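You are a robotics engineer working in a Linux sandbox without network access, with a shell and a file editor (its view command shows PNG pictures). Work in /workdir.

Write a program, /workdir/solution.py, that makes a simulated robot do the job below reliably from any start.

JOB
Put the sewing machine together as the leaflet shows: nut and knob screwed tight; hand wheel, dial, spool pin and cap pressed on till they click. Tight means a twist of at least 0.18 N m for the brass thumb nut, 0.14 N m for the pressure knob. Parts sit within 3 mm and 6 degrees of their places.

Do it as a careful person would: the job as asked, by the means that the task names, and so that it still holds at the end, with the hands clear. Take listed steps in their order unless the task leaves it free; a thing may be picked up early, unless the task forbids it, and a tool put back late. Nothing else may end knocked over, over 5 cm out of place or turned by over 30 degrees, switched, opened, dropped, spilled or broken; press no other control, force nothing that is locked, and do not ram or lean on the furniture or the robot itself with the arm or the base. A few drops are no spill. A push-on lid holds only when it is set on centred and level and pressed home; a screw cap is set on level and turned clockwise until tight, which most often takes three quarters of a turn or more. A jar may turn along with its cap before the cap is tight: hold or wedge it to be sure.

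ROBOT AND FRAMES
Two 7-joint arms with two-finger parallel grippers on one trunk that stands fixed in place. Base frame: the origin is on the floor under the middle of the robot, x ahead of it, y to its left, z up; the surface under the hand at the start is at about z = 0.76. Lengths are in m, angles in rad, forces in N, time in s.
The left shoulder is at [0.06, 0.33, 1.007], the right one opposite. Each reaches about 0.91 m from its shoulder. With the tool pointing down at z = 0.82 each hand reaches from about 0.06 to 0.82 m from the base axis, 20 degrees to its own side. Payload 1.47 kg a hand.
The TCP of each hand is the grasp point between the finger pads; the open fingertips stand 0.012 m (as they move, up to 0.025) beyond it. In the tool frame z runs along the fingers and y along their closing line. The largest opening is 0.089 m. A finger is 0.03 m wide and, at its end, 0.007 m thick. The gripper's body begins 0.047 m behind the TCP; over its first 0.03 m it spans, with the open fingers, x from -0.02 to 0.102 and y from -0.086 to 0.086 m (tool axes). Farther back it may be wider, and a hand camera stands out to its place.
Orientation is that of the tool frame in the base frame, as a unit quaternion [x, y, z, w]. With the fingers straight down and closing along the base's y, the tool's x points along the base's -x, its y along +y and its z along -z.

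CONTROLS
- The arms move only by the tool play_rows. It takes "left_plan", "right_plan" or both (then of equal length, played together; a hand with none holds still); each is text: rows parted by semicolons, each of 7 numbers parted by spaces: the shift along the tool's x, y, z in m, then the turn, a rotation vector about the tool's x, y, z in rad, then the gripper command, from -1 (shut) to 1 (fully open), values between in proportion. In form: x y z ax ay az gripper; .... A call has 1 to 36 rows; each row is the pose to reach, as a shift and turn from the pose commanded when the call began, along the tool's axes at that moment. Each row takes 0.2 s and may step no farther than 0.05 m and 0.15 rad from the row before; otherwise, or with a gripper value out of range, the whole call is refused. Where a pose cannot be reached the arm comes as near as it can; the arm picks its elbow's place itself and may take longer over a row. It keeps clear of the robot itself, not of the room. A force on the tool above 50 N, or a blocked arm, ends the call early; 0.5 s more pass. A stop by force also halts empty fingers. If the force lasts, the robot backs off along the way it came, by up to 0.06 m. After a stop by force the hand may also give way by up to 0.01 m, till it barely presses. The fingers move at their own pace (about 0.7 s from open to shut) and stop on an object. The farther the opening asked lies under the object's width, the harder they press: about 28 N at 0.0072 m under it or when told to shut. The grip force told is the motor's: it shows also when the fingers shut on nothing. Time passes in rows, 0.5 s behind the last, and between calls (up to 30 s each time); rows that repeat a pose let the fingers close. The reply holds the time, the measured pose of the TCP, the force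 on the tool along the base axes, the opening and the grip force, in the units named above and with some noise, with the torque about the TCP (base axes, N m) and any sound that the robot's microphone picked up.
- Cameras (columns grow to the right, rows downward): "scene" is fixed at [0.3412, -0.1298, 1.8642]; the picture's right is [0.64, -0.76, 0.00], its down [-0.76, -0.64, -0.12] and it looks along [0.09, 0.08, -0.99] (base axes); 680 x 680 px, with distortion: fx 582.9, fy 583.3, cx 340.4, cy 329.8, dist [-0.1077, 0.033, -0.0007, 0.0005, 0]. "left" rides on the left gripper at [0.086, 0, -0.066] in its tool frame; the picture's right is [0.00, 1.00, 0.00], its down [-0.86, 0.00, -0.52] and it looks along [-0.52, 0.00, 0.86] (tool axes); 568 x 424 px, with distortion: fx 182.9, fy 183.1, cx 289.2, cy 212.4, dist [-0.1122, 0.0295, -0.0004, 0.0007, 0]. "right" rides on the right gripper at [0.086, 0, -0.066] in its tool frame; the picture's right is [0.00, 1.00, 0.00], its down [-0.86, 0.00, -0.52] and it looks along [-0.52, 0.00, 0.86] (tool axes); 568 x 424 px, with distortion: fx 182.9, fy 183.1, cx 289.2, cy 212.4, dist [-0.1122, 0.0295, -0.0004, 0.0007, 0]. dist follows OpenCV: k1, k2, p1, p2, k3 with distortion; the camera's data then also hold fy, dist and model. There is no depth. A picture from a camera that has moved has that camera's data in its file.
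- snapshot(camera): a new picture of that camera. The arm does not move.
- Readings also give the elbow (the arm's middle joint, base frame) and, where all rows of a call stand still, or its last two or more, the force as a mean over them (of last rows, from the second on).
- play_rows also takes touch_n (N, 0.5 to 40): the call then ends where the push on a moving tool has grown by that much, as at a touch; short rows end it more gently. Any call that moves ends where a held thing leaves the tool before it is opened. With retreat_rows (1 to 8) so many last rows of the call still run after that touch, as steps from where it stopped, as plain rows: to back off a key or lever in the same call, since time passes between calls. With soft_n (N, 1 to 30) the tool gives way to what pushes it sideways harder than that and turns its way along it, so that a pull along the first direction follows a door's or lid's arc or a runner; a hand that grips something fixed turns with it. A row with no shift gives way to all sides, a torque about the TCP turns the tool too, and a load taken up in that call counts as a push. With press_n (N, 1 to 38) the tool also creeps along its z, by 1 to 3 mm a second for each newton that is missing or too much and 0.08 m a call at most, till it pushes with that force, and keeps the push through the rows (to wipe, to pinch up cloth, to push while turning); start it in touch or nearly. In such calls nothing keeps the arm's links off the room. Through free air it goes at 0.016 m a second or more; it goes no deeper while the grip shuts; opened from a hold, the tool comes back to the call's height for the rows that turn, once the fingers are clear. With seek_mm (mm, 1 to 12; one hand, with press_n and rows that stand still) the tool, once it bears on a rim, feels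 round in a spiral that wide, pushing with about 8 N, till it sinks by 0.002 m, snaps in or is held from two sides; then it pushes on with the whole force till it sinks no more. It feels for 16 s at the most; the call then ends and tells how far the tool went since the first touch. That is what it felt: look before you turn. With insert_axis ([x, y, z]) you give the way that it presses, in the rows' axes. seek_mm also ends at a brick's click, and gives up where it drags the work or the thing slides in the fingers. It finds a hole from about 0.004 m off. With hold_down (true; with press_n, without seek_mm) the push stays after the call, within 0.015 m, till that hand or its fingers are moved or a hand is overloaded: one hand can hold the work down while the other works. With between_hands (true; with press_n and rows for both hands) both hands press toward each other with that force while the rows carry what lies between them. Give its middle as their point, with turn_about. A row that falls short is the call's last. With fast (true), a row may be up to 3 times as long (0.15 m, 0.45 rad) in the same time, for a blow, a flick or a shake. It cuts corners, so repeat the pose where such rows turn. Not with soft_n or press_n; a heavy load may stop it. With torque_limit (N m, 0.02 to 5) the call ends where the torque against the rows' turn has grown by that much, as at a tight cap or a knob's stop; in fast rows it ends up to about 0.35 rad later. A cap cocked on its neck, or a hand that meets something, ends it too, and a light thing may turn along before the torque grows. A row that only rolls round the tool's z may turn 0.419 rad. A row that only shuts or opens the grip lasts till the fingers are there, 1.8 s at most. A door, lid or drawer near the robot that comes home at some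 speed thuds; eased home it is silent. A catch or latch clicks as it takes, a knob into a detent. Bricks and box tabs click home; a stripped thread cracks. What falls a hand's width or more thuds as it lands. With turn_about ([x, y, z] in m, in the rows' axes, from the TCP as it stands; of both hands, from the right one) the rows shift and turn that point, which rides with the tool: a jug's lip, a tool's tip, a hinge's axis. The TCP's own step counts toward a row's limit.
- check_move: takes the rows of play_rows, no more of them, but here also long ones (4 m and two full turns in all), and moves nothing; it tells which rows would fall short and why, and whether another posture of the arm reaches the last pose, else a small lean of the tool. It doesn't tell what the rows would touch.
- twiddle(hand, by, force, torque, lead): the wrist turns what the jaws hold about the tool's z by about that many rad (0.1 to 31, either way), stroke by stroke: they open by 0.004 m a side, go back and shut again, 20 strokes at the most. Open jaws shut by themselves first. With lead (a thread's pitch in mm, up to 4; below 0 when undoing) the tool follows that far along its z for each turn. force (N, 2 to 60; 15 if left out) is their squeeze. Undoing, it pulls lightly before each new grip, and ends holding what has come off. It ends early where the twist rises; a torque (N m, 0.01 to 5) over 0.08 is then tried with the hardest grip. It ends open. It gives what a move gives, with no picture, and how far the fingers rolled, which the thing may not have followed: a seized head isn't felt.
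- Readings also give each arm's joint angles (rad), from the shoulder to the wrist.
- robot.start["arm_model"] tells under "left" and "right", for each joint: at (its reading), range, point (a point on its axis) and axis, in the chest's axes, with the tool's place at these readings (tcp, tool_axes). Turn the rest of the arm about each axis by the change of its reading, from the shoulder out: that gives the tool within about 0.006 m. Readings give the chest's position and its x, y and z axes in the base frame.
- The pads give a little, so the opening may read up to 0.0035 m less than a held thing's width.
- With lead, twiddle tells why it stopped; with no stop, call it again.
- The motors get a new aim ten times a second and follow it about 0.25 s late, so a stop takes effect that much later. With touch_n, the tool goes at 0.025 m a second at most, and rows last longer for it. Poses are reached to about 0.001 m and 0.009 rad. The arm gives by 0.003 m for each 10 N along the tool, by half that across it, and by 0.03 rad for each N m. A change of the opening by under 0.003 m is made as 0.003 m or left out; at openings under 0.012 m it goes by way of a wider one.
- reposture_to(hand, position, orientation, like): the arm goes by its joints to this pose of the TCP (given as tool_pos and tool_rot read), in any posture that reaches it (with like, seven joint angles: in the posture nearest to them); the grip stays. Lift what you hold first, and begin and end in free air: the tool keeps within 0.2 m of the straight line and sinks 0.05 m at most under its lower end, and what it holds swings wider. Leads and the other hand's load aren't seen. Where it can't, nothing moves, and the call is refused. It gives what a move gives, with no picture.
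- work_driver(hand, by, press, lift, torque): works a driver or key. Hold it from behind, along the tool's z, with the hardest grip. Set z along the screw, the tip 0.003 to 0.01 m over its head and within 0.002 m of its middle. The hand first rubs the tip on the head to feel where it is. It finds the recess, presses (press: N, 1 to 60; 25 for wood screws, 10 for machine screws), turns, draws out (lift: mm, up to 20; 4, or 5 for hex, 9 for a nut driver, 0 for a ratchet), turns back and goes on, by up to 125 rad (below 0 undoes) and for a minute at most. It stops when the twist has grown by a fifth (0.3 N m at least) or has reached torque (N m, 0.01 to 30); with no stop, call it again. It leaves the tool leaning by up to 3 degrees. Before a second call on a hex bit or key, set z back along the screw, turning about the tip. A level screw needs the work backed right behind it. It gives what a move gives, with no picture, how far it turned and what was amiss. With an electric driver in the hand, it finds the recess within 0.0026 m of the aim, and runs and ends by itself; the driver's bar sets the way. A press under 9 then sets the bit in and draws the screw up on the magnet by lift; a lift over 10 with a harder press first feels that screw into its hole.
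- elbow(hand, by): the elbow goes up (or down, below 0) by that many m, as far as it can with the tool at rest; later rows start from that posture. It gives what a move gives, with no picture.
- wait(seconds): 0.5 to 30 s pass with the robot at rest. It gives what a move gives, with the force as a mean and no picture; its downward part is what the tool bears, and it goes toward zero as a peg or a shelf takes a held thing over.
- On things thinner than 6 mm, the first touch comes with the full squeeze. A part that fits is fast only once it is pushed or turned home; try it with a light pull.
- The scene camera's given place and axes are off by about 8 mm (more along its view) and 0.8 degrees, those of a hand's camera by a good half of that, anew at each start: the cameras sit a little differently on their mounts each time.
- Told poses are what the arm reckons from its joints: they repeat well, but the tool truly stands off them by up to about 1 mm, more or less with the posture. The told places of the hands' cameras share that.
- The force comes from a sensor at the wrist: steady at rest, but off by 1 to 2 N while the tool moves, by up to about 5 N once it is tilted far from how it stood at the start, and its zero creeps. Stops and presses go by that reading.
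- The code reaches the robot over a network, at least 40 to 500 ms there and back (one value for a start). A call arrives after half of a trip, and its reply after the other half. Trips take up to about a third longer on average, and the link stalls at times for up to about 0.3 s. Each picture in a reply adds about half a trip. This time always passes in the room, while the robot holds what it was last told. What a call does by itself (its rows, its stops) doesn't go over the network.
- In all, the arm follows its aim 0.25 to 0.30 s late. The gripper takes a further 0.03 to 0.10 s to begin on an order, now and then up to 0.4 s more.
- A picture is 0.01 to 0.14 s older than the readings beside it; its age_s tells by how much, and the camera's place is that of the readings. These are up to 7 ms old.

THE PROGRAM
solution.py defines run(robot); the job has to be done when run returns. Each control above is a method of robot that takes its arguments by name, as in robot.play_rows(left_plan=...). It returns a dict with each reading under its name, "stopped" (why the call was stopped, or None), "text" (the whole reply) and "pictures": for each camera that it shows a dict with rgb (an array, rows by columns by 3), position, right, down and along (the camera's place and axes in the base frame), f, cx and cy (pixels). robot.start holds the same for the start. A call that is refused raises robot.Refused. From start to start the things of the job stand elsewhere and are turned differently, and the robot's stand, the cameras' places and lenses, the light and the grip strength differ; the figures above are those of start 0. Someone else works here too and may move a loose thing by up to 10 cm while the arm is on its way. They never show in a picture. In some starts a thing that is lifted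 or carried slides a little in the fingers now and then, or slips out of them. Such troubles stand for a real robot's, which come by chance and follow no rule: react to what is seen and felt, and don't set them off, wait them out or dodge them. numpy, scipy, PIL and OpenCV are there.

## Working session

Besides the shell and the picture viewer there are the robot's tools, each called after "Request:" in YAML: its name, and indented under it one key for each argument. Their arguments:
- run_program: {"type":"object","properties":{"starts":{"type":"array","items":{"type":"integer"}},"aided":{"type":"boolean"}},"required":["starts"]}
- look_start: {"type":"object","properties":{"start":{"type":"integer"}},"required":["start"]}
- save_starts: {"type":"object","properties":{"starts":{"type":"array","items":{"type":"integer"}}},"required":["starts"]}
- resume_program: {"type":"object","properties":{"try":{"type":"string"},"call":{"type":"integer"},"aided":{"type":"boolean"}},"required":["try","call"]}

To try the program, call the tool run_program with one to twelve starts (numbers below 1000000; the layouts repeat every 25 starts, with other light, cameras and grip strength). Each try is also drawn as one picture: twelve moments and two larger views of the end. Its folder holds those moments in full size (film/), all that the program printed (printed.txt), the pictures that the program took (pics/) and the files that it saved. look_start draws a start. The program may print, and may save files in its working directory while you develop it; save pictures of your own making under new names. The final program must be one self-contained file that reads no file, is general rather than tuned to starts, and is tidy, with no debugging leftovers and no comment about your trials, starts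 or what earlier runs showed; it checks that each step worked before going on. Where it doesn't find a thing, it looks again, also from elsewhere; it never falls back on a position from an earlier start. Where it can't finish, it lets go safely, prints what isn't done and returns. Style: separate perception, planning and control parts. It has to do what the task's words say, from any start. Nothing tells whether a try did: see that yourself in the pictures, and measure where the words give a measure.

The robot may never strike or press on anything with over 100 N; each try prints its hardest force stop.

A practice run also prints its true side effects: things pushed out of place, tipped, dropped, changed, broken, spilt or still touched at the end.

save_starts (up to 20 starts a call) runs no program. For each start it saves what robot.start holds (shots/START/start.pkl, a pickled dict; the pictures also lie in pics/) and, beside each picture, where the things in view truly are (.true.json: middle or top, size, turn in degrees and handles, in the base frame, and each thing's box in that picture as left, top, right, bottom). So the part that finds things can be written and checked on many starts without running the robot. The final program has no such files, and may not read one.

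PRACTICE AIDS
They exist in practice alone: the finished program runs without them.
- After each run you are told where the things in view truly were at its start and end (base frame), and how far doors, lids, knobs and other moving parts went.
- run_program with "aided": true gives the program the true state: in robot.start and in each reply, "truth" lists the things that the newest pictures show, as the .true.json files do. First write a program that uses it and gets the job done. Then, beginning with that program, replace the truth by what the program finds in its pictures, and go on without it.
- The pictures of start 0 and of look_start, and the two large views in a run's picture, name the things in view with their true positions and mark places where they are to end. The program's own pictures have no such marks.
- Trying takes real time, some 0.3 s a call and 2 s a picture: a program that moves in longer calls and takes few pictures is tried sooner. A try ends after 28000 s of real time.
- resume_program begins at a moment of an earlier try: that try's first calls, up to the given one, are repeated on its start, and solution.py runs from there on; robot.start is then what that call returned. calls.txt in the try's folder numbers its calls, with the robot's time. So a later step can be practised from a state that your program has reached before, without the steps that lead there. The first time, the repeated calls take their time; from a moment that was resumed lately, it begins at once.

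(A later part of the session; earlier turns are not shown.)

```bash
cd /workdir; cat dev/p3_plan.py
```

```text
# =============================================================================
# 3. Planning
# =============================================================================

DOWN = np.diag([-1.0, 1.0, -1.0])
TRAVEL_HEIGHT = TABLE_HEIGHT + 0.27


def pointing_down(yaw=0.0, pitch=0.0):
    return turn(Z * yaw) @ DOWN @ turn(Y * pitch)


def excess(value, limit, scale):
    return np.square(np.maximum(value - limit, 0) / scale)


class Kinematics:
    """One arm's joints.  All methods work on many postures at once."""

    FREE = [0, 1, 3, 4, 5, 6]
    FULL_STRETCH = 0.643

    def __init__(self, start, side):
        model = start["arm_model"][side]
        chest = frame(start["chest position"], nearest_rotation(np.transpose(start["chest axes"])))
        self.zero, self.limits = np.array(model["at"]), np.array(model["range"])
        self.points = carry(chest, np.array(model["point"]))
        self.axes = unit(model["axis"]) @ chest[:3, :3].T
        self.tool = chest @ frame(model["tcp"], nearest_rotation(np.transpose(model["tool_axes"])))
        self.shoulder = self.points[1]

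    def forward(self, joints):
        """Tool poses, and a point and the direction of each joint's axis."""
        poses = np.tile(np.eye(4), (len(joints), 1, 1))
        points, axes = np.zeros((2, len(joints), 7, 3))
        for i, (point, axis) in enumerate(zip(self.points, self.axes)):
            points[:, i] = poses[:, :3, :3] @ point + poses[:, :3, 3]
            axes[:, i] = poses[:, :3, :3] @ axis
            skew = np.zeros((4, 4))
            skew[:3, :3] = np.cross(np.eye(3), axis)
            skew[:3, 3] = -np.cross(axis, point)
            angle = (joints[:, i] - self.zero[i])[:, None, None]
            poses = poses @ (np.eye(4) + np.sin(angle) * skew + (1 - np.cos(angle)) * (skew @ skew))
        return poses @ self.tool, points, axes

    def solve(self, poses):
        """Elbow-up postures for the tool poses, and how awkward each is (inf: out of reach)."""
        joints = np.tile([0, -0.2, 0, 1.8, 0, 1.2, 0], (len(poses), 1))
        away = poses[:, :3, 3] - 0.2 * poses[:, :3, 2] - self.shoulder
        joints[:, 0] = np.arctan2(away[:, 1], away[:, 0]) * np.sign(self.axes[0, 2])
        tools, _, axes = self.forward(joints)
        sense = dot(axes[:, 6], tools[:, :3, 2])
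        twist = tools[:, :3, :3].transpose(0, 2, 1) @ poses[:, :3, :3]
        joints[:, 6] = sense * np.arctan2(twist[:, 1, 0] - twist[:, 0, 1], twist[:, 0, 0] + twist[:, 1, 1])
        for _ in range(24):
            tools, points, axes = self.forward(joints)
            swing = np.cross(tools[:, :3, :3], poses[:, :3, :3], axis=1).sum(-1) / 2
            miss = np.c_[poses[:, :3, 3] - tools[:, :3, 3], 0.3 * swing]
            effect = np.concatenate([np.cross(axes, tools[:, None, :3, 3] - points), 0.3 * axes], 2)[:, self.FREE]
            step = np.linalg.solve(effect @ effect.transpose(0, 2, 1) + 2e-4 * np.eye(6), effect @ miss[..., None])[..., 0]
            joints[:, self.FREE] += step / np.maximum(1, np.abs(step).max(1, keepdims=True) / 0.4)
            joints[:, 6] = (joints[:, 6] + math.pi) % (2 * math.pi) - math.pi
        stretch = np.linalg.norm(points[:, 5] - self.shoulder, axis=1)
        spare = np.minimum(joints - self.limits[:, 0], self.limits[:, 1] - joints)
        strain = (excess(stretch, 0.58, 0.035) + excess(-spare[:, 6], -0.7, 0.3) + excess(-spare[:, 3], -0.3, 0.2)
                  + np.square(joints[:, 4] / 1.2) + excess(-np.abs(joints[:, 5]), -0.4, 0.3))
        reached = (np.linalg.norm(miss, axis=1) < MM) & (spare.min(1) > 0.04) & (stretch < self.FULL_STRETCH)
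        return joints, np.where(reached, strain, np.inf)

    def forearm_room(self, joints, solids):
        """The least gap between the solids and the wrist or forearm in these postures."""
        _, points, _ = self.forward(joints)
        elbow, wrist = points[:, 3], points[:, 5]
        line = wrist + np.linspace(0, 1, 7)[:, None, None] * (elbow - wrist)
        return solids.clearance(np.concatenate([*line, points[:, 6]])).min() - 0.075

    def has_headroom(self, tool, solids):
        """Whether the hand and forearm can rise from this pose to above the machine."""
        high = raised(tool, TRAVEL_HEIGHT)
        joints, strain = self.solve(high[None])
        return room(solids, high, 0.05) > 0.015 and (np.isinf(strain[0]) or self.forearm_room(joints, solids) > 0)


def room(solids, tool, width, load=None):
    """The least gap between the solids and the hand at this opening, or the points that it carries."""
    points, margins = gripper_points(round(width / MM))
    solids = solids.near(carry(tool, np.array([0.02, 0, -0.08])), 0.19) if load is None else solids
    gap = (solids.clearance(carry(tool, points)) - margins).min()
    return gap if load is None else min(gap, solids.clearance(carry(tool, load)).min())


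def raised(pose, height):
    return shifted(pose, Z * max(height - pose[2, 3], 0))


def line_between(a, b, step=0.012):
    gap = difference(b, a)
    count = math.ceil(max(np.linalg.norm(gap[:3]), 0.2 * np.linalg.norm(gap[3:])) / step + 1e-6)
    return [between(a, b, (i + 1) / count) for i in range(count)]


def swing_between(kinematics, a, joints_a, b, joints_b):
    """The tool's poses and the postures as the joints run evenly from one posture to another."""
    count = max(2, math.ceil(np.abs(joints_b - joints_a).max() / 0.025))
    shares = np.linspace(0, 1, count + 1)
    joints = joints_a + shares[:, None] * (joints_b - joints_a)
    tools = kinematics.forward(joints)[0]
    first, last = difference(a, tools[0]), difference(b, tools[-1])
    return [nudged(tool, first + share * (last - first)) for tool, share in zip(tools, shares)][1:], joints


def plan_route(hand, goal, solids):
    """Legs of a clear way from where the hand is to the goal: up, across and down, with a step
    aside at an end from which the hand can't just rise.  None if there is no such way."""
    beside_arm, solids = solids + hand.neighbour, solids + hand.neighbour + hand.foot
    load = None if hand.load is None else carry(hand.grip, hand.load.hull[::1 + len(hand.load.hull) // 500])
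    wanted = min(0.015, 0.75 * min(room(solids, end, hand.width, load) for end in (hand.aim, goal)))

    def clear(poses, gap=min(wanted, 0.002)):
        order = np.argsort(np.arange(len(poses)) * 0.618 % 1)
        return all(room(solids, poses[i], hand.width, load) > gap for i in order)

    def route(start, goal):
        lowest = min(start[2, 3], goal[2, 3])
        heights = np.unique(np.r_[lowest + np.arange(0, 0.42, 0.03), start[2, 3], goal[2, 3]])
        starts, goals = (np.array([raised(end, height) for height in heights[heights >= end[2, 3]]]) for end in (start, goal))
        (joints_a, strain_a), (joints_b, strain_b) = hand.kinematics.solve(starts), hand.kinematics.solve(goals)
        if start is hand.aim:
            joints_a[0], strain_a[0] = hand.joints, 0.0
        joints_a[:, 6] += 2 * math.pi * np.round((hand.joints[6] - joints_a[:, 6]) / (2 * math.pi))
        pairs = grid(*(np.flatnonzero(np.cumsum(np.isinf(strain)) == 0) for strain in (strain_a, strain_b)))
        over_start, over_goal = starts[pairs[:, 0], 2, 3], goals[pairs[:, 1], 2, 3]
        for i, j in pairs[np.argsort(over_start + over_goal + 0.9 * np.abs(over_start - over_goal), kind="stable")]:
            across, joints = swing_between(hand.kinematics, starts[i], joints_a[i], goals[j], joints_b[j])
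            near = np.linalg.norm((starts[i] - goals[j])[:3, 3]) < 0.03
            if clear(across, wanted if near or i == 0 or j == 0 else max(wanted, 0.012)):
                up, down = line_between(start, starts[i]), line_between(goals[j], goal)
                needed = min(0.0, hand.kinematics.forearm_room(hand.joints[None], beside_arm) - 0.01)
                if clear(up + down) and hand.kinematics.forearm_room(joints[::4], beside_arm) > needed:
                    return [leg for leg, used in ((up, i > 0), (across, True), (down, j > 0)) if used]
        return None

    def step_aside(end):
        """Poses from the end to a near one from which the hand can rise."""
        plumb = turn_between(end[:3, 2], -Z) @ end[:3, :3]
        ways = [Z, -end[:3, 2]] + [heading(angle * DEG) + 0.1 * Z for angle in range(0, 360, 45)]
        asides = np.array([end] + [frame(end[:3, 3] + length * way, axes) for length in (0.05, 0.1, 0.2)
                                   for axes in (end[:3, :3], plumb) for way in ways])
        highs = np.array([raised(aside, TRAVEL_HEIGHT) for aside in asides])
        (_, low_strain), (joints, strain) = hand.kinematics.solve(asides), hand.kinematics.solve(highs)
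        for i in np.flatnonzero(low_strain + strain < 12):
            leg = line_between(end, asides[i]) if i else []
            if hand.kinematics.forearm_room(joints[i:i + 1], beside_arm) > 0 and clear(leg + line_between(asides[i], highs[i])):
                return [end] + leg
        return [end]

    legs = route(hand.aim, goal)
    if legs:
        return legs
    leaving, arriving = step_aside(hand.aim), step_aside(goal)[::-1]
    legs = len(leaving + arriving) > 2 and route(leaving[-1], arriving[0])
    return [leg for leg in [leaving[1:]] + legs + [arriving[1:]] if leg] if legs else None


def viewpoints(hand, target, solids, distances, earlier=(), yaws=None, hiders=None):
    """Tool poses from which the hand's camera sees the target, best first: near, easy to get
    to, and from other sides than the earlier eyes."""
    sides = [Z] + [math.cos(lean) * Z + math.sin(lean) * heading(angle)
                   for lean in (20 * DEG, 38 * DEG, 55 * DEG) for angle in np.arange(12) * 30 * DEG]
    yaws = np.arange(16) * 22.5 * DEG if yaws is None else yaws
    turns = np.array([pointing_down(yaw, pitch * DEG) for yaw in yaws for pitch in (-18, 0, 18)])
    eyes = target + np.concatenate([distance * np.array(sides) for distance in distances])
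    hidden = (solids if hiders is None else hiders).hide(eyes, target)
    solids = solids + hand.neighbour + hand.foot
    eyes = eyes[hidden == hidden.all()]
    eye, axes = (values[index] for values, index in zip((eyes, turns), grid(range(len(eyes)), range(len(turns))).T))
    ray = np.einsum("nji,nj->ni", axes @ LENS[:3, :3], target - eye)
    across, down = ray[:, 0] / np.maximum(ray[:, 2], MM), ray[:, 1] / np.maximum(ray[:, 2], MM)
    cost = (2 * np.log(np.linalg.norm(ray, axis=1) / distances[0]) / math.log(1.5) + across ** 2
            + 2 * (down + 0.25) ** 2 + 0.3 * (axes[:, 2, 2] > -0.99))
    for other in earlier:
        cost += 4 * np.exp(-np.sum(np.square(unit(eye - target) - unit(other - target)), 1) / 0.3)
    tools = np.tile(np.eye(4), (len(eye), 1, 1))
    tools[:, :3, :3], tools[:, :3, 3] = axes, eye - axes @ LENS[:3, 3]
    cost += np.where((np.abs(across) < 0.8) & (down > -0.75) & (down < 0.1), 0, np.inf)
    order = np.argsort(cost)[:np.isfinite(cost).sum()]
    for batch in np.split(order, range(400, len(order), 400)):
        joints, strain = hand.kinematics.solve(tools[batch])
        total = cost[batch] + strain + 0.4 * np.abs(joints - hand.joints).max(1)
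        for i in np.argsort(total)[:np.isfinite(total).sum()]:
            if room(solids, tools[batch[i]], hand.width) > 0.012:
                yield tools[batch[i]]


def way_out(tool):
    """The direction in which open fingers slide off what is between them: as near to straight up
    as may be, unless the tool leans far."""
    return unit(Z - tool[2, 1] * tool[:3, 1]) if tool[2, 2] < -math.cos(40 * DEG) else -tool[:3, 2]


@functools.lru_cache(maxsize=None)
def holds_of(part):
    """The ways to hold a part: the tool's poses in its frame, their widths, and their costs."""
    rows, hull = [], part.hull[::1 + len(part.hull) // 400]
    for grip in part.grips:
        balance = carry(inverse(grip.frame), part.balance)
        for yaw, pitch in grid([0] if part.round else [0, math.pi], np.arange(-180, 180, 7.5) * DEG):
            axes = pointing_down(yaw, pitch)
            x, _, z = (grip.patch @ axes).T
            middle = np.clip(balance @ axes[:, 0], x.min() - 4 * MM, x.max() + 4 * MM)
            for centre, tip in grid(middle + MM * np.array([0, 4, -4, 8, -8, 12, -12, 17, -17, 26, -26, 45, -45]),
                                    z.min() + MM * np.array([2, 2.6, 3.2, 4, 5, 6, 7.5, 9, 11, 14, 18, 24, 30, 38])):
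                touch = (np.clip((14.5 * MM - np.abs(x - centre)) / (2 * MM), 0, 1)
                         * np.clip((tip - z) / (1.5 * MM), 0, 1) * (z > tip - 37 * MM))
                if touch.max() < 1:
                    continue
                mean = np.array([touch @ x, 0, touch @ z]) / touch.sum()
                span = math.sqrt(12 * (touch @ ((x - mean[0]) ** 2 + (z - mean[2]) ** 2)) / touch.sum())
                lever = (axes @ mean - balance)[0] * (part.radius / 0.13) ** 1.5
                cost = ((5 * MM / (span + 0.5 * MM)) ** 2 + ((mean[0] - centre) / (12 * MM)) ** 2
                        + (lever / (18 * MM)) ** 2 + (2 * MM / (tip - mean[2])) ** 2
                        + 0.4 * (abs(math.sin(2 * pitch)) > 0.01) + grip.cost)
                hold = grip.frame @ frame(axes @ [centre, 0, tip - finger_reach(grip.width)], axes)
                if cost < 5 and gripper_solids(round(grip.width / MM) + 6).clearance(carry(inverse(hold), hull)).min() > 0:
                    rows.append((hold, grip.width, cost))
    return [np.array(column) for column in zip(*rows)]


def crowding(gap):
    return np.where(gap > 0.3 * MM, np.square(1.2 * MM / np.maximum(gap, 0.3 * MM)), np.inf)


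class Station:
    """A place where a part is taken or let go, with all the poses in which it is the same there.

    spare: how far each finger stands off the part when open; stroke: the way that the part
    travels straight there, seen from the station; falls: for each pose, those through which the
    part topples once it is let go.
    """

    STEEPEST = 80 * DEG

    def __init__(self, part, poses, solids, spare, stroke, penalties=0.0, falls=None):
        self.part, self.poses, self.spare, self.stroke = part, poses, spare, stroke
        self.falls = [[]] * len(poses) if falls is None else falls
        self.solids = solids.near(poses[0][:3, 3], 0.4)
        holds, self.widths, _ = holds_of(part)
        self.tools = poses[None] @ holds[:, None]
        lean = np.arccos(np.clip(-self.tools[..., 2, 2], -1, 1))
        self.rough = np.where(lean < self.STEEPEST, np.square(lean / (32 * DEG)), np.inf) + penalties
        self.exact = {}

    def narrow(self, wanted):
        """Rules out the holds that aren't wanted, and those with a fingertip in something."""
        self.rough[~wanted] = np.inf
        hold, turn_ = np.nonzero(np.isfinite(self.rough))
        tools, gaps = self.tools[hold, turn_], np.ones(len(hold))
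        tips = np.array([finger_reach(width) for width in self.widths])[hold]
        near = self.solids.near(carry(self.poses[0], self.part.middle), self.part.radius + 0.03)
        for x, side, out in grid([-15 * MM, 0, 15 * MM], [-1, 1], [0, self.spare + 7 * MM]):
            corner = np.c_[np.full(len(hold), x), side * (self.widths[hold] / 2 + out), tips, np.ones(len(hold))]
            gaps = np.minimum(gaps, near.clearance((tools @ corner[..., None])[:, :3, 0]))
        self.tip_cost = np.full(self.rough.shape, np.inf)
        self.tip_cost[hold, turn_] = crowding(gaps)
        return np.isfinite(self.tip_cost).any(1)

    def strains(self, hand, wanted):
        """How awkward each pose is for a hand."""
        strains = np.full(self.rough.shape, np.inf)
        index = np.nonzero(np.isfinite(self.tip_cost) & wanted[:, None])
        tools = self.tools[index]
        if len(tools):
            keys = np.c_[np.round(tools[:, :3, 3] / 0.025), np.round(tools[:, :3, :2] * 5).reshape(-1, 6)]
            _, first, kind = np.unique(keys, axis=0, return_index=True, return_inverse=True)
            ends = np.r_[tools[first], frame(self.stroke) @ tools[first]]
            strains[index] = hand.kinematics.solve(ends)[1].reshape(2, -1).max(0)[kind.ravel()]
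        return strains

    def gap(self, hold, turn_, spare=None):
        tool, width = self.tools[hold, turn_], self.widths[hold]
        opening = min(width + 2 * (spare or self.spare), FULL_OPENING)
        stands = [(tool, opening), (tool, width), (shifted(tool, self.stroke / 2), width),
                  (shifted(tool, way_out(tool) * 0.015), opening), (shifted(tool, self.stroke), width)]
        gap = 1.0
        for pose in self.falls[turn_]:
            gap = min(gap, gripper_solids(round(opening / MM)).clearance(carry(inverse(tool) @ pose, self.part.hull[::3])).min() + MM)
        for pose, opening in stands:
            gap = min(gap, room(self.solids, pose, opening)) if gap > 0 else gap
        return gap

    def best(self, hand, hold, strains, limit):
        """The cost and the number of the best pose for this hold, if it costs under the limit."""
        base = self.rough[hold] + strains[hold]
        bounds, best = base + self.tip_cost[hold], (limit, None)
        for turn_ in np.argsort(bounds):
            if bounds[turn_] >= best[0]:
                break
            if (hold, turn_) not in self.exact:
                self.exact[hold, turn_] = max(crowding(self.gap(hold, turn_)), self.tip_cost[hold, turn_])
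            cost, tool = base[turn_] + self.exact[hold, turn_], self.tools[hold, turn_]
            if cost < best[0] and hand.can_reach([tool, shifted(tool, self.stroke)], self.solids):
                best = (cost, turn_)
        return best

    def opening(self, hold, turn_, most):
        """The widest opening, up to that much on each side, that leaves room."""
        needed = min(self.gap(hold, turn_), 2.5 * MM) - 0.1 * MM
        spares = [spare for spare in np.arange(most, self.spare, -MM) if self.gap(hold, turn_, spare) > needed]
        return min(self.widths[hold] + 2 * max(spares, default=self.spare), FULL_OPENING)


class Transfer:
    """A planned move of a part: the hand, its hold, and the part's poses at both ends."""

    def __init__(self, hand, hold, cost, source, source_turn, target, target_turn):
        self.hand, self.cost = hand, cost
        self.hold, self.width = holds_of(source.part)[0][hold], source.widths[hold]
        self.start, self.end = source.poses[source_turn], target.poses[target_turn]
        self.lift = source.stroke
        self.take_opening = source.opening(hold, source_turn, 7 * MM)
        self.cramped = target.gap(hold, target_turn) < MM
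        self.leave_opening = self.width + 1.2 * MM if self.cramped else target.opening(hold, target_turn, 5 * MM)


def plan_transfer(part, source, target, hands, coaxial=False, shunned=()):
    """The best way to take the part from one station to the other; None if there is none.
    coaxial: the tool has to stand on the part's axis.  shunned: tool poses that came to nothing."""
    holds, widths, costs = holds_of(part)
    wanted = np.isfinite(source.rough).any(1) & np.isfinite(target.rough).any(1)
    if coaxial:
        wanted &= (holds[:, 2, 2] < -0.9999) & (np.abs(holds[:, 0, 3]) < 0.3 * MM)
    for station in (source, target):
        for tool in shunned:
            station.rough += 6 * (np.abs(station.tools - tool).max((2, 3)) < 0.3)
        wanted &= station.narrow(wanted)
    if coaxial:
        wanted &= (target.tip_cost < 1).all(1)
    options = []
    for hand, surcharge in hands:
        strains = [station.strains(hand, wanted) for station in (source, target)]
        bounds = [(station.rough + station.tip_cost + strain).min(1) for station, strain in zip((source, target), strains)]
        totals = costs + surcharge + bounds[0] + bounds[1]
        options += [(totals[hold], hand, hold, costs[hold] + surcharge, bounds[1][hold], strains)
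                    for hold in np.flatnonzero(np.isfinite(totals))]
    least, choice = 45.0, None
    for bound, hand, hold, cost, target_bound, strains in sorted(options, key=lambda option: option[0]):
        if bound > least - 0.15 or len(source.exact) + len(target.exact) > (1500 if choice else 6000):
            break
        taking, source_turn = source.best(hand, hold, strains[0], least - cost - target_bound)
        if source_turn is not None:
            leaving, target_turn = target.best(hand, hold, strains[1], least - cost - taking)
            if target_turn is not None:
                least = cost + taking + leaving
                choice = (hand, hold, least, source, source_turn, target, target_turn)
    return choice and Transfer(*choice)


def same_poses(part, pose):
    """All poses in which the part would lie as it does in this one."""
    poses = pose @ part.spins
    return np.r_[poses, poses @ part.flip] if part.flips else poses


def tidy_pose(part, pose):
    """The same pose; for a round part, spun so that its y is level and its better end is up."""
    if part.flips and pose[2, 2] < -0.01:
        pose = pose @ part.flip
    if not part.round:
        return pose
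    axis = pose[:3, 2]
    level = unit(np.cross(Z, axis)) if abs(axis[2]) < 0.998 else unit(Y - axis[1] * axis)
    return frame(pose[:3, 3], np.c_[np.cross(level, axis), level, axis])


def lift_of(world, part):
    """The straight stroke that frees a part: out of its seat or rack if it is in one, else up."""
    rack = None if part.rack is None or part.rack[2, 2] < 0.9 else world.kit @ part.rack
    for home in (world.goal(part), rack):
        if home is not None and home[:3, 2] @ part.pose[:3, 2] > 0.95:
            offset = carry(inverse(home), part.pose[:3, 3])
            if np.linalg.norm(offset[:2]) < 6 * MM and -0.01 < offset[2] < part.depth:
                sunk = part.depth if home[2, 3] > world.kit[2, 3] + 0.012 else 0.01
                return home[:3, 2] * (sunk - offset[2] + 0.02)
    return Z * 0.035


def source_station(world, part, stroke):
    return Station(part, same_poses(part, tidy_pose(part, part.pose)), world.solids(part.name), 2.5 * MM, stroke)


def rack_station(world, part):
    return Station(part, same_poses(part, world.kit @ part.rack), world.solids(part.name), 2.5 * MM, Z * 0.03)


def seat_station(world, part):
    seat = world.goal(part)
    return Station(part, same_poses(part, seat), world.solids(part.name), 5 * MM if part.twist else 1.5 * MM,
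                   seat[:3, 2] * (part.depth + 0.012))


def free_spot(world, part, hands):
    """A clear place on the board that the hands reach easily."""
    spots = carry(world.kit, grid(np.arange(-0.13, 0.1, 0.01), np.arange(-0.3, 0.301, 0.01), [0]))
    solids = world.solids(part.name)
    solids = solids.subset(solids.poses[:, 2, 3] > world.kit[2, 3] - 0.01)
    gap = np.min([solids.clearance(spots + Z * height) - 0.5 * height for height in (0.004, 0.04, 0.1)], 0) - part.radius
    reach = np.max([np.linalg.norm((spots - hand.kinematics.shoulder)[:, :2], axis=1) for hand in hands], 0)
    return spots[np.argmin(excess(-gap, -0.04, 0.01) + excess(np.abs(reach - 0.42), 0.05, 0.08))]


def rest_station(world, part, spot, tilts):
    """The poses in which a part can be put down on the spot, with one of the tilts and facing any
    way.  With a small tilt it is meant to topple upright."""
    poses, penalties, falls = [], [], []
    for tilt in tilts:
        lean = np.linalg.norm(tilt) * (np.linalg.norm(tilt) < 65 * DEG and part.stands)
        for yaw in np.arange(12) * 30 * DEG:
            axes = turn(Z * yaw) @ turn(tilt)
            pose = frame(np.r_[(spot - axes @ part.middle)[:2], spot[2] - (part.hull @ axes[2]).min()], axes)
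            edge = part.hull[(part.hull @ axes[2]).argmin()]
            fall = [pose @ frame(edge, turn(-share * tilt)) @ frame(-edge) for share in (0.25, 0.5, 1) if lean]
            for change in [np.eye(4)] + [part.flip] * part.flips:
                poses.append(pose @ change)
                penalties.append(np.square(lean / (20 * DEG)))
                falls.append(fall)
    return Station(part, np.array(poses), world.solids(part.name), 2.5 * MM, Z * 0.03, np.array(penalties), falls)


def upright_tilts(part):
    """No tilt, and the tilts from which the part safely falls upright."""
    size = np.ptp(part.hull, axis=0)
    return [0 * Y] + [side * axis * lean * DEG for axis, breadth in ((Y, size[0]), (X, size[1]))[:2 - part.round]
                      for side in (1, -1) for lean in (12, 24, 36, 48, 60)
                      if lean * DEG < math.atan2(breadth, size[2]) - 18 * DEG]


def sideways_tilts(part):
    return [side * axis * math.pi / 2 for axis in (Y, X)[:2 - part.round] for side in (1, -1)]


def elevation(pose):
    return math.asin(np.clip(pose[2, 2], -1, 1))


def plan_move(world, part, hands, shunned, in_place):
    """The next transfer of the part, and whether it ends in its seat; else the part is put down
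    so that it can be taken in a better way.  hands: each hand with a surcharge on its use."""
    goal, pose = world.goal(part), tidy_pose(part, part.pose)
    tilt = abs(elevation(pose) - elevation(goal))
    nearest = min(hands, key=lambda pair: np.linalg.norm(pair[0].kinematics.shoulder - part.pose[:3, 3]))
    spot = free_spot(world, part, [hand for hand, _ in ([nearest] if tilt > 5 * DEG else hands)])
    for stroke in (lift_of(world, part), Z * 0.008):
        def plan(target, coaxial=False):
            return plan_transfer(part, source_station(world, part, stroke), target, hands, coaxial, shunned)

        direct = plan(seat_station(world, part), part.twist > 0 or in_place and goal[2, 2] > 0.9)
        if direct and (tilt < 5 * DEG or part.slender and not part.stands
                       or tilt < (60 if part.stands else 25) * DEG and direct.cost < 10):
            return direct, True
        rest = None
        if part.stands:
            rest = plan(rest_station(world, part, spot, upright_tilts(part)))
        elif not part.slender:
            rest = plan(rack_station(world, part))
        if not rest and part.radius < 0.05 and not (direct and goal[2, 2] > 0.9):
            rest = plan(rest_station(world, part, spot, sideways_tilts(part)))
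        if rest or direct:
            return (rest, False) if rest else (direct, True)
    as_it_lies = turn_vector(turn_between(pose[2, :3], Z))
    return plan(rest_station(world, part, spot, [as_it_lies])), False


def plan_setting_aside(world, hand):
    """A pose on its rack or on a free spot in which the hand can leave what it holds."""
    part, solids = hand.load, world.solids()
    tilts = upright_tilts(part) * part.stands + sideways_tilts(part)
    station = rest_station(world, part, free_spot(world, part, [hand]), tilts)
    racked = np.zeros((0, 4, 4)) if part.rack is None else same_poses(part, world.kit @ part.rack)
    poses = np.r_[racked, station.poses]
    tools = poses @ inverse(hand.grip)
    cost = hand.kinematics.solve(tools)[1] + 5 * (tools[:, 2, 2] + 1)
    cost[len(racked):] += 4 + 10 * (1 - np.abs(station.poses[:, 2, 2]))
    cost += [5 * np.clip(1 - room(solids, tool, hand.width + 0.006) / (2 * MM), 0, 10) for tool in tools]
    return poses[cost.argmin()]


def plan_touches(hand, spots, solids, leans=(0,)):
    """Tool poses in which the shut fingertips just rest on one of the spots, best first."""
    turns = [turn(heading(angle) * lean) @ pointing_down(yaw) for lean in leans
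             for angle in np.arange(8 if lean else 1) * 45 * DEG for yaw in np.arange(16) * 22.5 * DEG]
    tools = np.array([frame(spot - axes[:, 2] * finger_reach(0) + Z * (np.abs(axes[2, :2]) @ [15 * MM, 7 * MM]), axes)
                      for spot in spots for axes in turns])
    joints, strain = hand.kinematics.solve(tools)
    cost = strain + 0.4 * np.abs(joints - hand.joints).max(1) + 8 * (tools[:, 2, 2] + 1)
    for i in np.flatnonzero(np.isfinite(cost)):
        cost[i] += (excess(-room(solids, shifted(tools[i], Z * 0.012), 0), -0.009, 0.001)
                    + excess(-room(hand.neighbour, tools[i], 0), -0.07, 0.015)
                    + excess(-hand.kinematics.forearm_room(joints[i:i + 1], hand.neighbour), -0.04, 0.015))
    return tools[np.argsort(cost)]
```

```bash
cd /workdir; cat dev/p4_ctrl.py; cat dev/lib.py; cat /tmp/t50.py
```

```text
# =============================================================================
# 4. Control
# =============================================================================

PECKS = np.array([radius * MM * heading(angle * DEG)
                  for radius, first in ((1.6, 0), (2.9, 30)) for angle in range(first, 360, 60)])
YIELD = 0.2 * MM    # how far the tool gives way for each newton


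class Trouble(Exception):
    """A step did not go as planned."""


class Mishap(Trouble):
    """A trouble that came by chance, so that the same step may well work next time."""


class Hand:
    """One arm with its gripper and camera.  `pose` is where the tool is, `aim` where it was
    last sent; `load` is the part that it holds, `grip` that part's pose in the tool frame, and
    `pictured_grip` that pose as the camera alone makes it out."""

    def __init__(self, robot, side):
        self.robot, self.side = robot, side
        self.kinematics = Kinematics(robot.start, side)
        self.camera = Camera()
        self.load = self.grip = self.pictured_grip = None
        self.command = 1.0
        self.offset = np.zeros(3)
        self.sounds = ""
        self.update(robot.start)
        self.first_view = self._view(robot.start, 1.0)
        self.aim = self.pose
        shoulder = self.kinematics.shoulder
        self.rest = frame(shoulder + [0.27, 0.25 * shoulder[1], 0.13], pointing_down(-np.sign(shoulder[1]) * math.pi / 2))
        self.foot = Shape().cylinder((*shoulder[:2] / MM, 0), 80, (600, 1080)).solids
        self.berth = (Shape().box((-90, 140), (-115, 115), (-350, 60)).solids.at(self.rest)
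                      + Shape().cylinder((*shoulder[:2] / MM, 0), 130, (600, 1300)).solids)
        self.neighbour = Solids()

    @property
    def pose(self):
        return self.camera.base @ self.told

    def update(self, reply):
        """Takes in the readings of a reply."""
        side = self.side
        self.told = frame(reply[side + "_tool_pos"] + self.offset,
                          Rotation.from_quat(reply[side + "_tool_rot"]).as_matrix())
        self.joints = np.array(reply[side + "_joint angles"])
        self.width = max(reply[side + "_grip_width"], 0.0)
        self.force = np.array(reply.get(side + "_mean force", reply[side + "_force"]))
        self.sounds += str(reply.get("heard") or "")
        self.reply = reply
        return reply

    def _order(self, control, **arguments):
        try:
            return self.update(control(**arguments))
        except self.robot.Refused as refusal:
            raise Trouble(f"the robot refused a move: {refusal}") from refusal

    def _view(self, reply, trust):
        """A picture also tells the tool's pose, more finely than the readings do."""
        view = View(reply["pictures"][self.side], self.camera, gripper_solids(round(self.width / MM)))
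        told = view.told @ inverse(LENS)
        self.offset = self.offset + trust * (told[:3, 3] - self.told[:3, 3])
        self.told = told
        return view

    def look(self):
        return self._view(self.robot.snapshot(camera=self.side), 0.2)

    def body(self):
        """The hand and the arm as they stand, as solids."""
        shape = Shape()
        for x, y, z, _ in gripper_boxes(round(self.width / MM)):
            shape.box(x, y, z)
        links, joints = Shape(), self.kinematics.forward(self.joints[None])[1][0, [1, 3, 5, 6]] / MM
        for a, b in zip(joints, joints[1:]):
            links.cylinder(a, 55, (-40, np.linalg.norm(b - a) + 20), b - a)
        return shape.solids.at(self.pose) + links.solids

    def lost_load(self):
        return self.load is not None and self.width < self.held_width - 3 * MM

    def can_reach(self, poses, solids):
        joints, strain = self.kinematics.solve(np.array(poses))
        return (np.isfinite(strain).all() and self.kinematics.forearm_room(joints, solids + self.neighbour) > 0
                and all(room(self.neighbour + self.foot, pose, FULL_OPENING) > 0.015 for pose in poses)
                and self.kinematics.has_headroom(poses[0], self.neighbour))

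    def play(self, poses, springy=False, **options):
        """Runs through the poses, a row each.  Tells whether the call was stopped on the way.
        springy: the tool bears on something, and is meant to lag behind its aim."""
        poses = list(poses)
        while poses:
            rows = [difference(inverse(self.aim) @ pose, np.eye(4)) for pose in poses[:36]]
            rows = rows[:next((i for i, row in enumerate(rows) if np.linalg.norm(row[3:]) > 1.9), 36)]
            plan = ";".join(" ".join(f"{value:.5f}" for value in (*row, self.command)) for row in rows)
            reply = self._order(self.robot.play_rows, **{self.side + "_plan": plan}, **options)
            self.aim, poses = poses[len(rows) - 1], poses[len(rows):]
            if self.lost_load():
                self.aim = self.pose
                raise Mishap("it slipped out of the fingers")
            lag = difference(self.aim, self.pose)
            astray = np.linalg.norm(lag[:3]) > 2.5 * MM or np.linalg.norm(lag[3:]) > 1.5 * DEG
            if reply["stopped"] or astray and not springy or "press_n" in options:
                self.aim = self.pose
                if reply["stopped"] or poses:
                    return True
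        return False

    def follow(self, legs, pace=1.0):
        """Moves along the legs of a route, gently at the ends of each."""
        rows, last = [], self.aim
        for leg in legs:
            dense = [pose for a, b in zip([last] + leg, leg) for pose in line_between(a, b, 0.003)]
            steps = np.array([difference(b, a) for a, b in zip([last] + dense, dense)])
            times = np.cumsum(np.maximum(np.linalg.norm(steps[:, :3], axis=1) / 0.04,
                                         np.linalg.norm(steps[:, 3:], axis=1) / 0.108)) / pace
            ease = [mark for mark in (0.3,) if mark < times[-1] / 2]
            count = math.ceil(times[-1] - sum(ease))
            marks = np.r_[ease, np.linspace(sum(ease), times[-1], count + 1)[1:]]
            marks = np.r_[marks[:-1], [times[-1] - 0.12] * int(times[-1] > 0.5), times[-1]]
            rows += [dense[i] for i in np.minimum(np.searchsorted(times, marks), len(dense) - 1)]
            last = leg[-1]
        stopped = self.play(rows + [last])
        if not stopped and 4 * MM < np.linalg.norm(self.pose[:3, 3] - last[:3, 3]) < 0.03:
            debug("short landing", mmdeg(difference(self.pose, last)), self.force)
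            stopped = self.play(line_between(self.aim, last) + [last], touch_n=10)
        if stopped or np.linalg.norm(self.pose[:3, 3] - last[:3, 3]) > 4 * MM:
            raise Trouble(f"the {self.side} hand did not get where it was sent")
        if len(rows) > 1:
            self.aim = between(self.aim, self.pose, 0.8 if len(rows) > 6 else 0.4)

    def go(self, goal, solids):
        legs = plan_route(self, goal, solids)
        if legs is None:
            raise Trouble(f"the {self.side} hand has no clear way")
        self.follow(legs, 1.0 if self.load is None else 0.7)
        self.raise_elbow()

    def raise_elbow(self):
        """The elbow sags as the tool is turned; this brings it back up."""
        natural = self.kinematics.solve(self.pose[None])[0][0]
        best, now = self.kinematics.forward(np.array([natural, self.joints]))[1][:, 3]
        if np.linalg.norm(best - now) > 0.1 and best[2] > now[2] + 0.01:
            self._order(self.robot.elbow, hand=self.side, by=float(best[2] - now[2]))
            debug("elbow", best[2] - now[2], self.joints, mmdeg(difference(self.pose, self.aim)), self.reply["stopped"], self.reply["t"])
            self.aim = self.pose

    def move(self, goal, pace=0.5):
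        """A short, straight move in free air."""
        self.follow([[goal]], pace)

    def trim(self, goal):
        """Makes a short move, and then up for what the tool has missed of it."""
        self.move(goal, 0.3)
        miss = (goal - self.pose)[:3, 3]
        if np.linalg.norm(miss) > 0.5 * MM:
            self.play([shifted(self.aim, miss)] * 2)

    def feel(self, goal, touch=3.0, step=4 * MM, **options):
        """Moves straight toward the goal till something is touched.  Tells whether it was."""
        return self.play(line_between(self.aim, goal, step), touch_n=touch, **options)

    def open(self, width):
        self.command = float(np.clip(2 * width / FULL_OPENING - 1, -1, 1))
        self.play([self.aim] * (4 if self.holding() else 2))

    def spread(self, width, solids):
        """Sets the opening, after rising till the fingers have room to move."""
        for rise in np.arange(0, 0.12, 0.01):
            pose = shifted(self.aim, Z * rise)
            if all(room(solids, pose, opening) > 0.008 for opening in np.linspace(self.width, width, 3)):
                break
        if rise:
            self.move(pose, 1.0)
        self.open(width)

    def holding(self):
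        return self.reply[self.side + "_grasp_force"] > 3

    def shut(self):
        self.command = -1.0
        self.play([self.aim] * 3)

    def ahead(self, home, axis):
        """How far the tool still has to go against the axis to be home."""
        return (self.pose - home)[:3, 3] @ axis

    def advance(self, home, axis, short):
        """Feels toward home till it is that near or gets no farther.  Returns the way left."""
        while True:
            before = self.ahead(home, axis)
            self.feel(shifted(self.aim, -axis * (max(before, 0) + 4 * MM)), 4.0, 2 * MM)
            left = self.ahead(home, axis)
            debug("felt", bool(self.reply["stopped"]), left / MM, mmdeg(difference(self.pose, home)), self.force)
            if left < short or before - left < MM:
                return left

    def enter(self, home, axis, mouth, touch):
        """Feels, with no more than that touch, whether the part goes past the mouth of its seat,
        which lies that far before home."""
        for _ in range(2):
            if not self.feel(shifted(self.aim, axis * (mouth - 5 * MM - self.ahead(home, axis))), touch, 1.2 * MM):
                return True
            debug("enter", mmdeg(difference(self.pose, home)), self.force)
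        return False

    def peck(self, home, axis, stuck, offsets, touch):
        """Taps down beside the line on which the part got stuck that far before home, at one
        offset after another, till it goes in.  Tells whether it did."""
        for offset in offsets:
            self.play([shifted(self.aim, axis * (stuck + 3 * MM - self.ahead(home, axis)))] * 2)
            self.trim(shifted(home, axis * (stuck + 3 * MM) + offset))
            self.feel(shifted(self.aim, -axis * 8 * MM), touch, 1.2 * MM)
            debug("peck", offset / MM, mmdeg(difference(self.pose, home)), self.force)
            if self.ahead(home, axis) < stuck - MM:
                self.feel(shifted(self.aim, -axis * 4 * MM), touch, 1.2 * MM)
                if self.ahead(home, axis) < stuck - 2.5 * MM:
                    return True
        return False

    def seek(self, axis, width):
        """Feels round in a spiral for the way in, against the axis."""
        way = (-axis @ self.aim[:3, :3]).round(4).tolist()
        self.play([self.aim] * 12, press_n=8, insert_axis=way, seek_mm=width / MM)

    def clicked(self):
        """Whether a catch was heard to take, and not to let go since."""
        return max(self.sounds.rfind("snap"), self.sounds.rfind("click")) > self.sounds.rfind("pop")

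    def press(self, axis, force, travel):
        """Pushes harder and harder against the axis, yielding to what pushes sideways, till a
        click is heard, or the force or the travel is reached; then takes the push off.  Tells
        whether it clicked."""
        touch, unloaded = self.pose, self.force

        def step(along):
            aside = self.force - unloaded - (self.force - unloaded) @ axis * axis
            return self.play([shifted(self.aim, along * axis + YIELD * aside)] * 3, True)

        for _ in range(30):
            push, gone = (self.force - unloaded) @ axis, (touch - self.pose)[:3, 3] @ axis
            debug("press", push, gone / MM, mmdeg(difference(self.pose, touch)), self.force - unloaded, self.sounds)
            if self.clicked() or push > force or gone > travel or step(-MM):
                break
        for _ in range(4):
            push = (self.force - unloaded) @ axis
            if push > 2.5:
                step(push * YIELD + 0.5 * MM)
                debug("unload", mmdeg(difference(self.pose, self.aim)), self.force - unloaded, self.sounds)
        return self.clicked()

    def hold_down(self, force):
        """Presses down on what the fingertips rest on, and keeps that up till the hand is moved."""
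        self.play([self.aim] * 12, press_n=force, insert_axis=(-self.aim[2, :3]).round(4).tolist(), hold_down=True)

    def rub(self, shift):
        """Drags what the fingertips rest on by the shift and once round a small circle."""
        end = shifted(self.aim, shift)
        circle = [shifted(end, 1.2 * MM * heading(angle * DEG)) for angle in range(0, 361, 45)]
        self.play([self.aim] * 4 + line_between(self.aim, end, 0.7 * MM) + circle + [end] * 3, press_n=3)

    def twiddle(self, by, torque, pitch):
        """Turns what is between the fingers.  Tells how far they rolled, and whether the twist was reached."""
        reply = self._order(self.robot.twiddle, hand=self.side, by=by, force=15, torque=torque, lead=pitch / MM)
        self.aim = self.pose
        if "nothing" in str(reply["stopped"]):
            raise Trouble("it is no longer between the fingers")
        return reply.get("fingers rolled", 0.0), "torque asked" in str(reply["stopped"])
import sys,pickle,glob,json,time; sys.path.insert(0,'/workdir/dev')
for _f in sorted(glob.glob('/workdir/dev/p[0-9]*.py')): exec(compile(open(_f).read(),_f,'exec'))
from vw import sheet
np.set_printoptions(precision=2,suppress=True,linewidth=170)
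def overlay(view,items,c,half,n=360,gain=1.3,others=Solids()):
    c=np.array(c); u=view.project(np.array([c]))[0]; r=half/np.linalg.norm(c-view.eye)*view.focal[0]/max(.6,unit(c-view.eye)@view.pose[:3,2]); s=n/(2*r)
    M=np.array([[s,0,n/2-s*u[0]],[0,s,n/2-s*u[1]]]); im=np.clip(cv2.warpAffine(view.rgb,M,(n,n),flags=cv2.INTER_CUBIC)*gain,0,255).astype(np.uint8)
    for shape,pose in items:
        t=Trace(shape,pose,view,others,2)
        if len(t.index)<1: continue
        g,sup=t.misses(t.pixels,.7)
        for p,q in zip(t.pixels,sup):
            cv2.circle(im,tuple(np.round((M@np.r_[p,1])*8).astype(int)),7,(0,255,0) if q>.4 else (255,0,0),-1,cv2.LINE_AA,3)
    return im
def mmdeg(d): return np.round(np.r_[d[:3]*1e3,d[3:]/DEG],2)
RUNS=['008_start14','009_start26','009_start27','010_start43','010_start44','010_start45','010_start47']
def load_run(run):
    d=pickle.load(open(f'/workdir/runs/{run}/log.pkl','rb')); w=World(); w.kit=d['kit']; cams={}
    for s in HANDS: cams[s]=Camera(); vars(cams[s]).update(d['cams'][s])
    for p in w.parts.values():
        if p.rack is not None: p.pose=w.kit@p.rack
    vs=[]
    for e in d['log']:
        v=View(e['picture'],cams[e['side']],gripper_solids(round(e['width']/MM))); v.tag=e['tag']; v.truth=e['truth']; v.side=e['side']; vs.append(v)
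    return w,vs,d
for _n in ('_G','Proxy'): globals()[_n]=type(_n,(),{})
class _U(pickle.Unpickler):
    def find_class(s,m,n): return globals()[n] if m in('<run_path>',) else super().find_class(m,n)
def load_try(run,name='views.pkl'):
    a,V=_U(open(glob.glob(f'/workdir/runs/{run}*/{name}')[0],'rb')).load()
    if name=='views.pkl' and not V:
        f=open(glob.glob(f'/workdir/runs/{run}*/views.bin')[0],'rb')
        try:
            while True:
                v=View.__new__(View); vars(v).update(pickle.load(f)); b=Solids(); vars(b).update(v.blockers); v.blockers=b; v.camera=a.hands[HANDS.index(v.side)].camera; V.append(v)
        except EOFError: pass
    for new in kit_parts():
        old=a.world.parts[new.name]; new.handled=getattr(old,'handled',False); new.offered=getattr(old,'offered',False); new.pose,new.fitted,new.fast=old.pose,old.fitted,getattr(old,"fast",True); a.world.parts[new.name]=new
    a.world.board,a.world.bed=board_shape(),bed_shape()
    for h,o in zip(a.hands,a.hands[::-1]): h.neighbour=Shape().box((-90, 140), (-115, 115), (-350, 60)).solids.at(o.rest)+Shape().cylinder((*o.kinematics.shoulder[:2] / MM, 0), 130, (600, 1300)).solids
    return a,({v.n:v for v in V} if name=='views.pkl' else V)
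def measure(build,params,items,others=Solids(),fitpose=True,rounds=(2.0,1.2,.7,.6)):
    """Gauss-Newton on shape parameters (mm). items: list of [pose, views]."""
    names=list(params); x=np.array([params[k] for k in names],float); x0=x.copy()
    for spread in rounds:
        for it in range(2):
            s=build(**dict(zip(names,x))); H=np.eye(len(x))/9; g=(x0-x)/9
            ds=[build(**dict(zip(names,x+1e-3*e))) for e in np.eye(len(x))]
            for item in items:
                if fitpose: item[0]=fit_pose(s,item[0],item[1],slack(1,1),others,(spread,))
                for t in traces_of(s,item[0],item[1],others,math.ceil(2.2*spread+.5)):
                    eye=carry(inverse(item[0]),t.view.eye)
                    J=np.array([dot(t.view.project(carry(item[0],d.outline(eye)[0][t.index]))-t.pixels,t.normal)/1e-3 if len(d.edges)==len(s.edges) else 0*t.weight for d in ds]).T
                    gap,sup=t.misses(t.pixels,spread); wt=t.weight*sup/.8
                    H+=J.T@(J*wt[:,None]); g+=J.T@(wt*gap)
            x+=np.linalg.solve(H,g)
    sd=np.sqrt(np.diag(np.linalg.inv(H)))
    print(', '.join(f'{k}={v:.2f}±{e:.2f}' for k,v,e in zip(names,x,sd))); return build(**dict(zip(names,x)))
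exec(open('/workdir/dev/lib.py').read())
import os
for run in sys.argv[1:]:
    st=sorted(glob.glob(f'/workdir/runs/{run}/state_*.pkl'),key=lambda f:int(f.split('_')[-1][:-4]))[0]
    a,n=load_try(run,os.path.basename(st)); w=a.world
    print(run,n)
    for p in w.parts.values():
        if p.pose is None: print('  ',p.name,'no pose'); p.pose=w.goal(p); p.fitted=True; continue
        t=time.process_time()
        tr,fin=plan_move(w,p,[(h,0) for h in a.hands],[],False)
        print('  ',p.name,fin,tr and (tr.hand.side,round(tr.cost,1),(tr.hold[:3,3]/MM).round(1),(turn_vector(tr.hold[:3,:3]@DOWN)/DEG).round(0),round(tr.take_opening/MM,1),round(tr.leave_opening/MM,1),'CRAMPED'*bool(tr.cramped)),round(time.process_time()-t,1),flush=True)
        p.pose=w.goal(p); p.fitted=True
```

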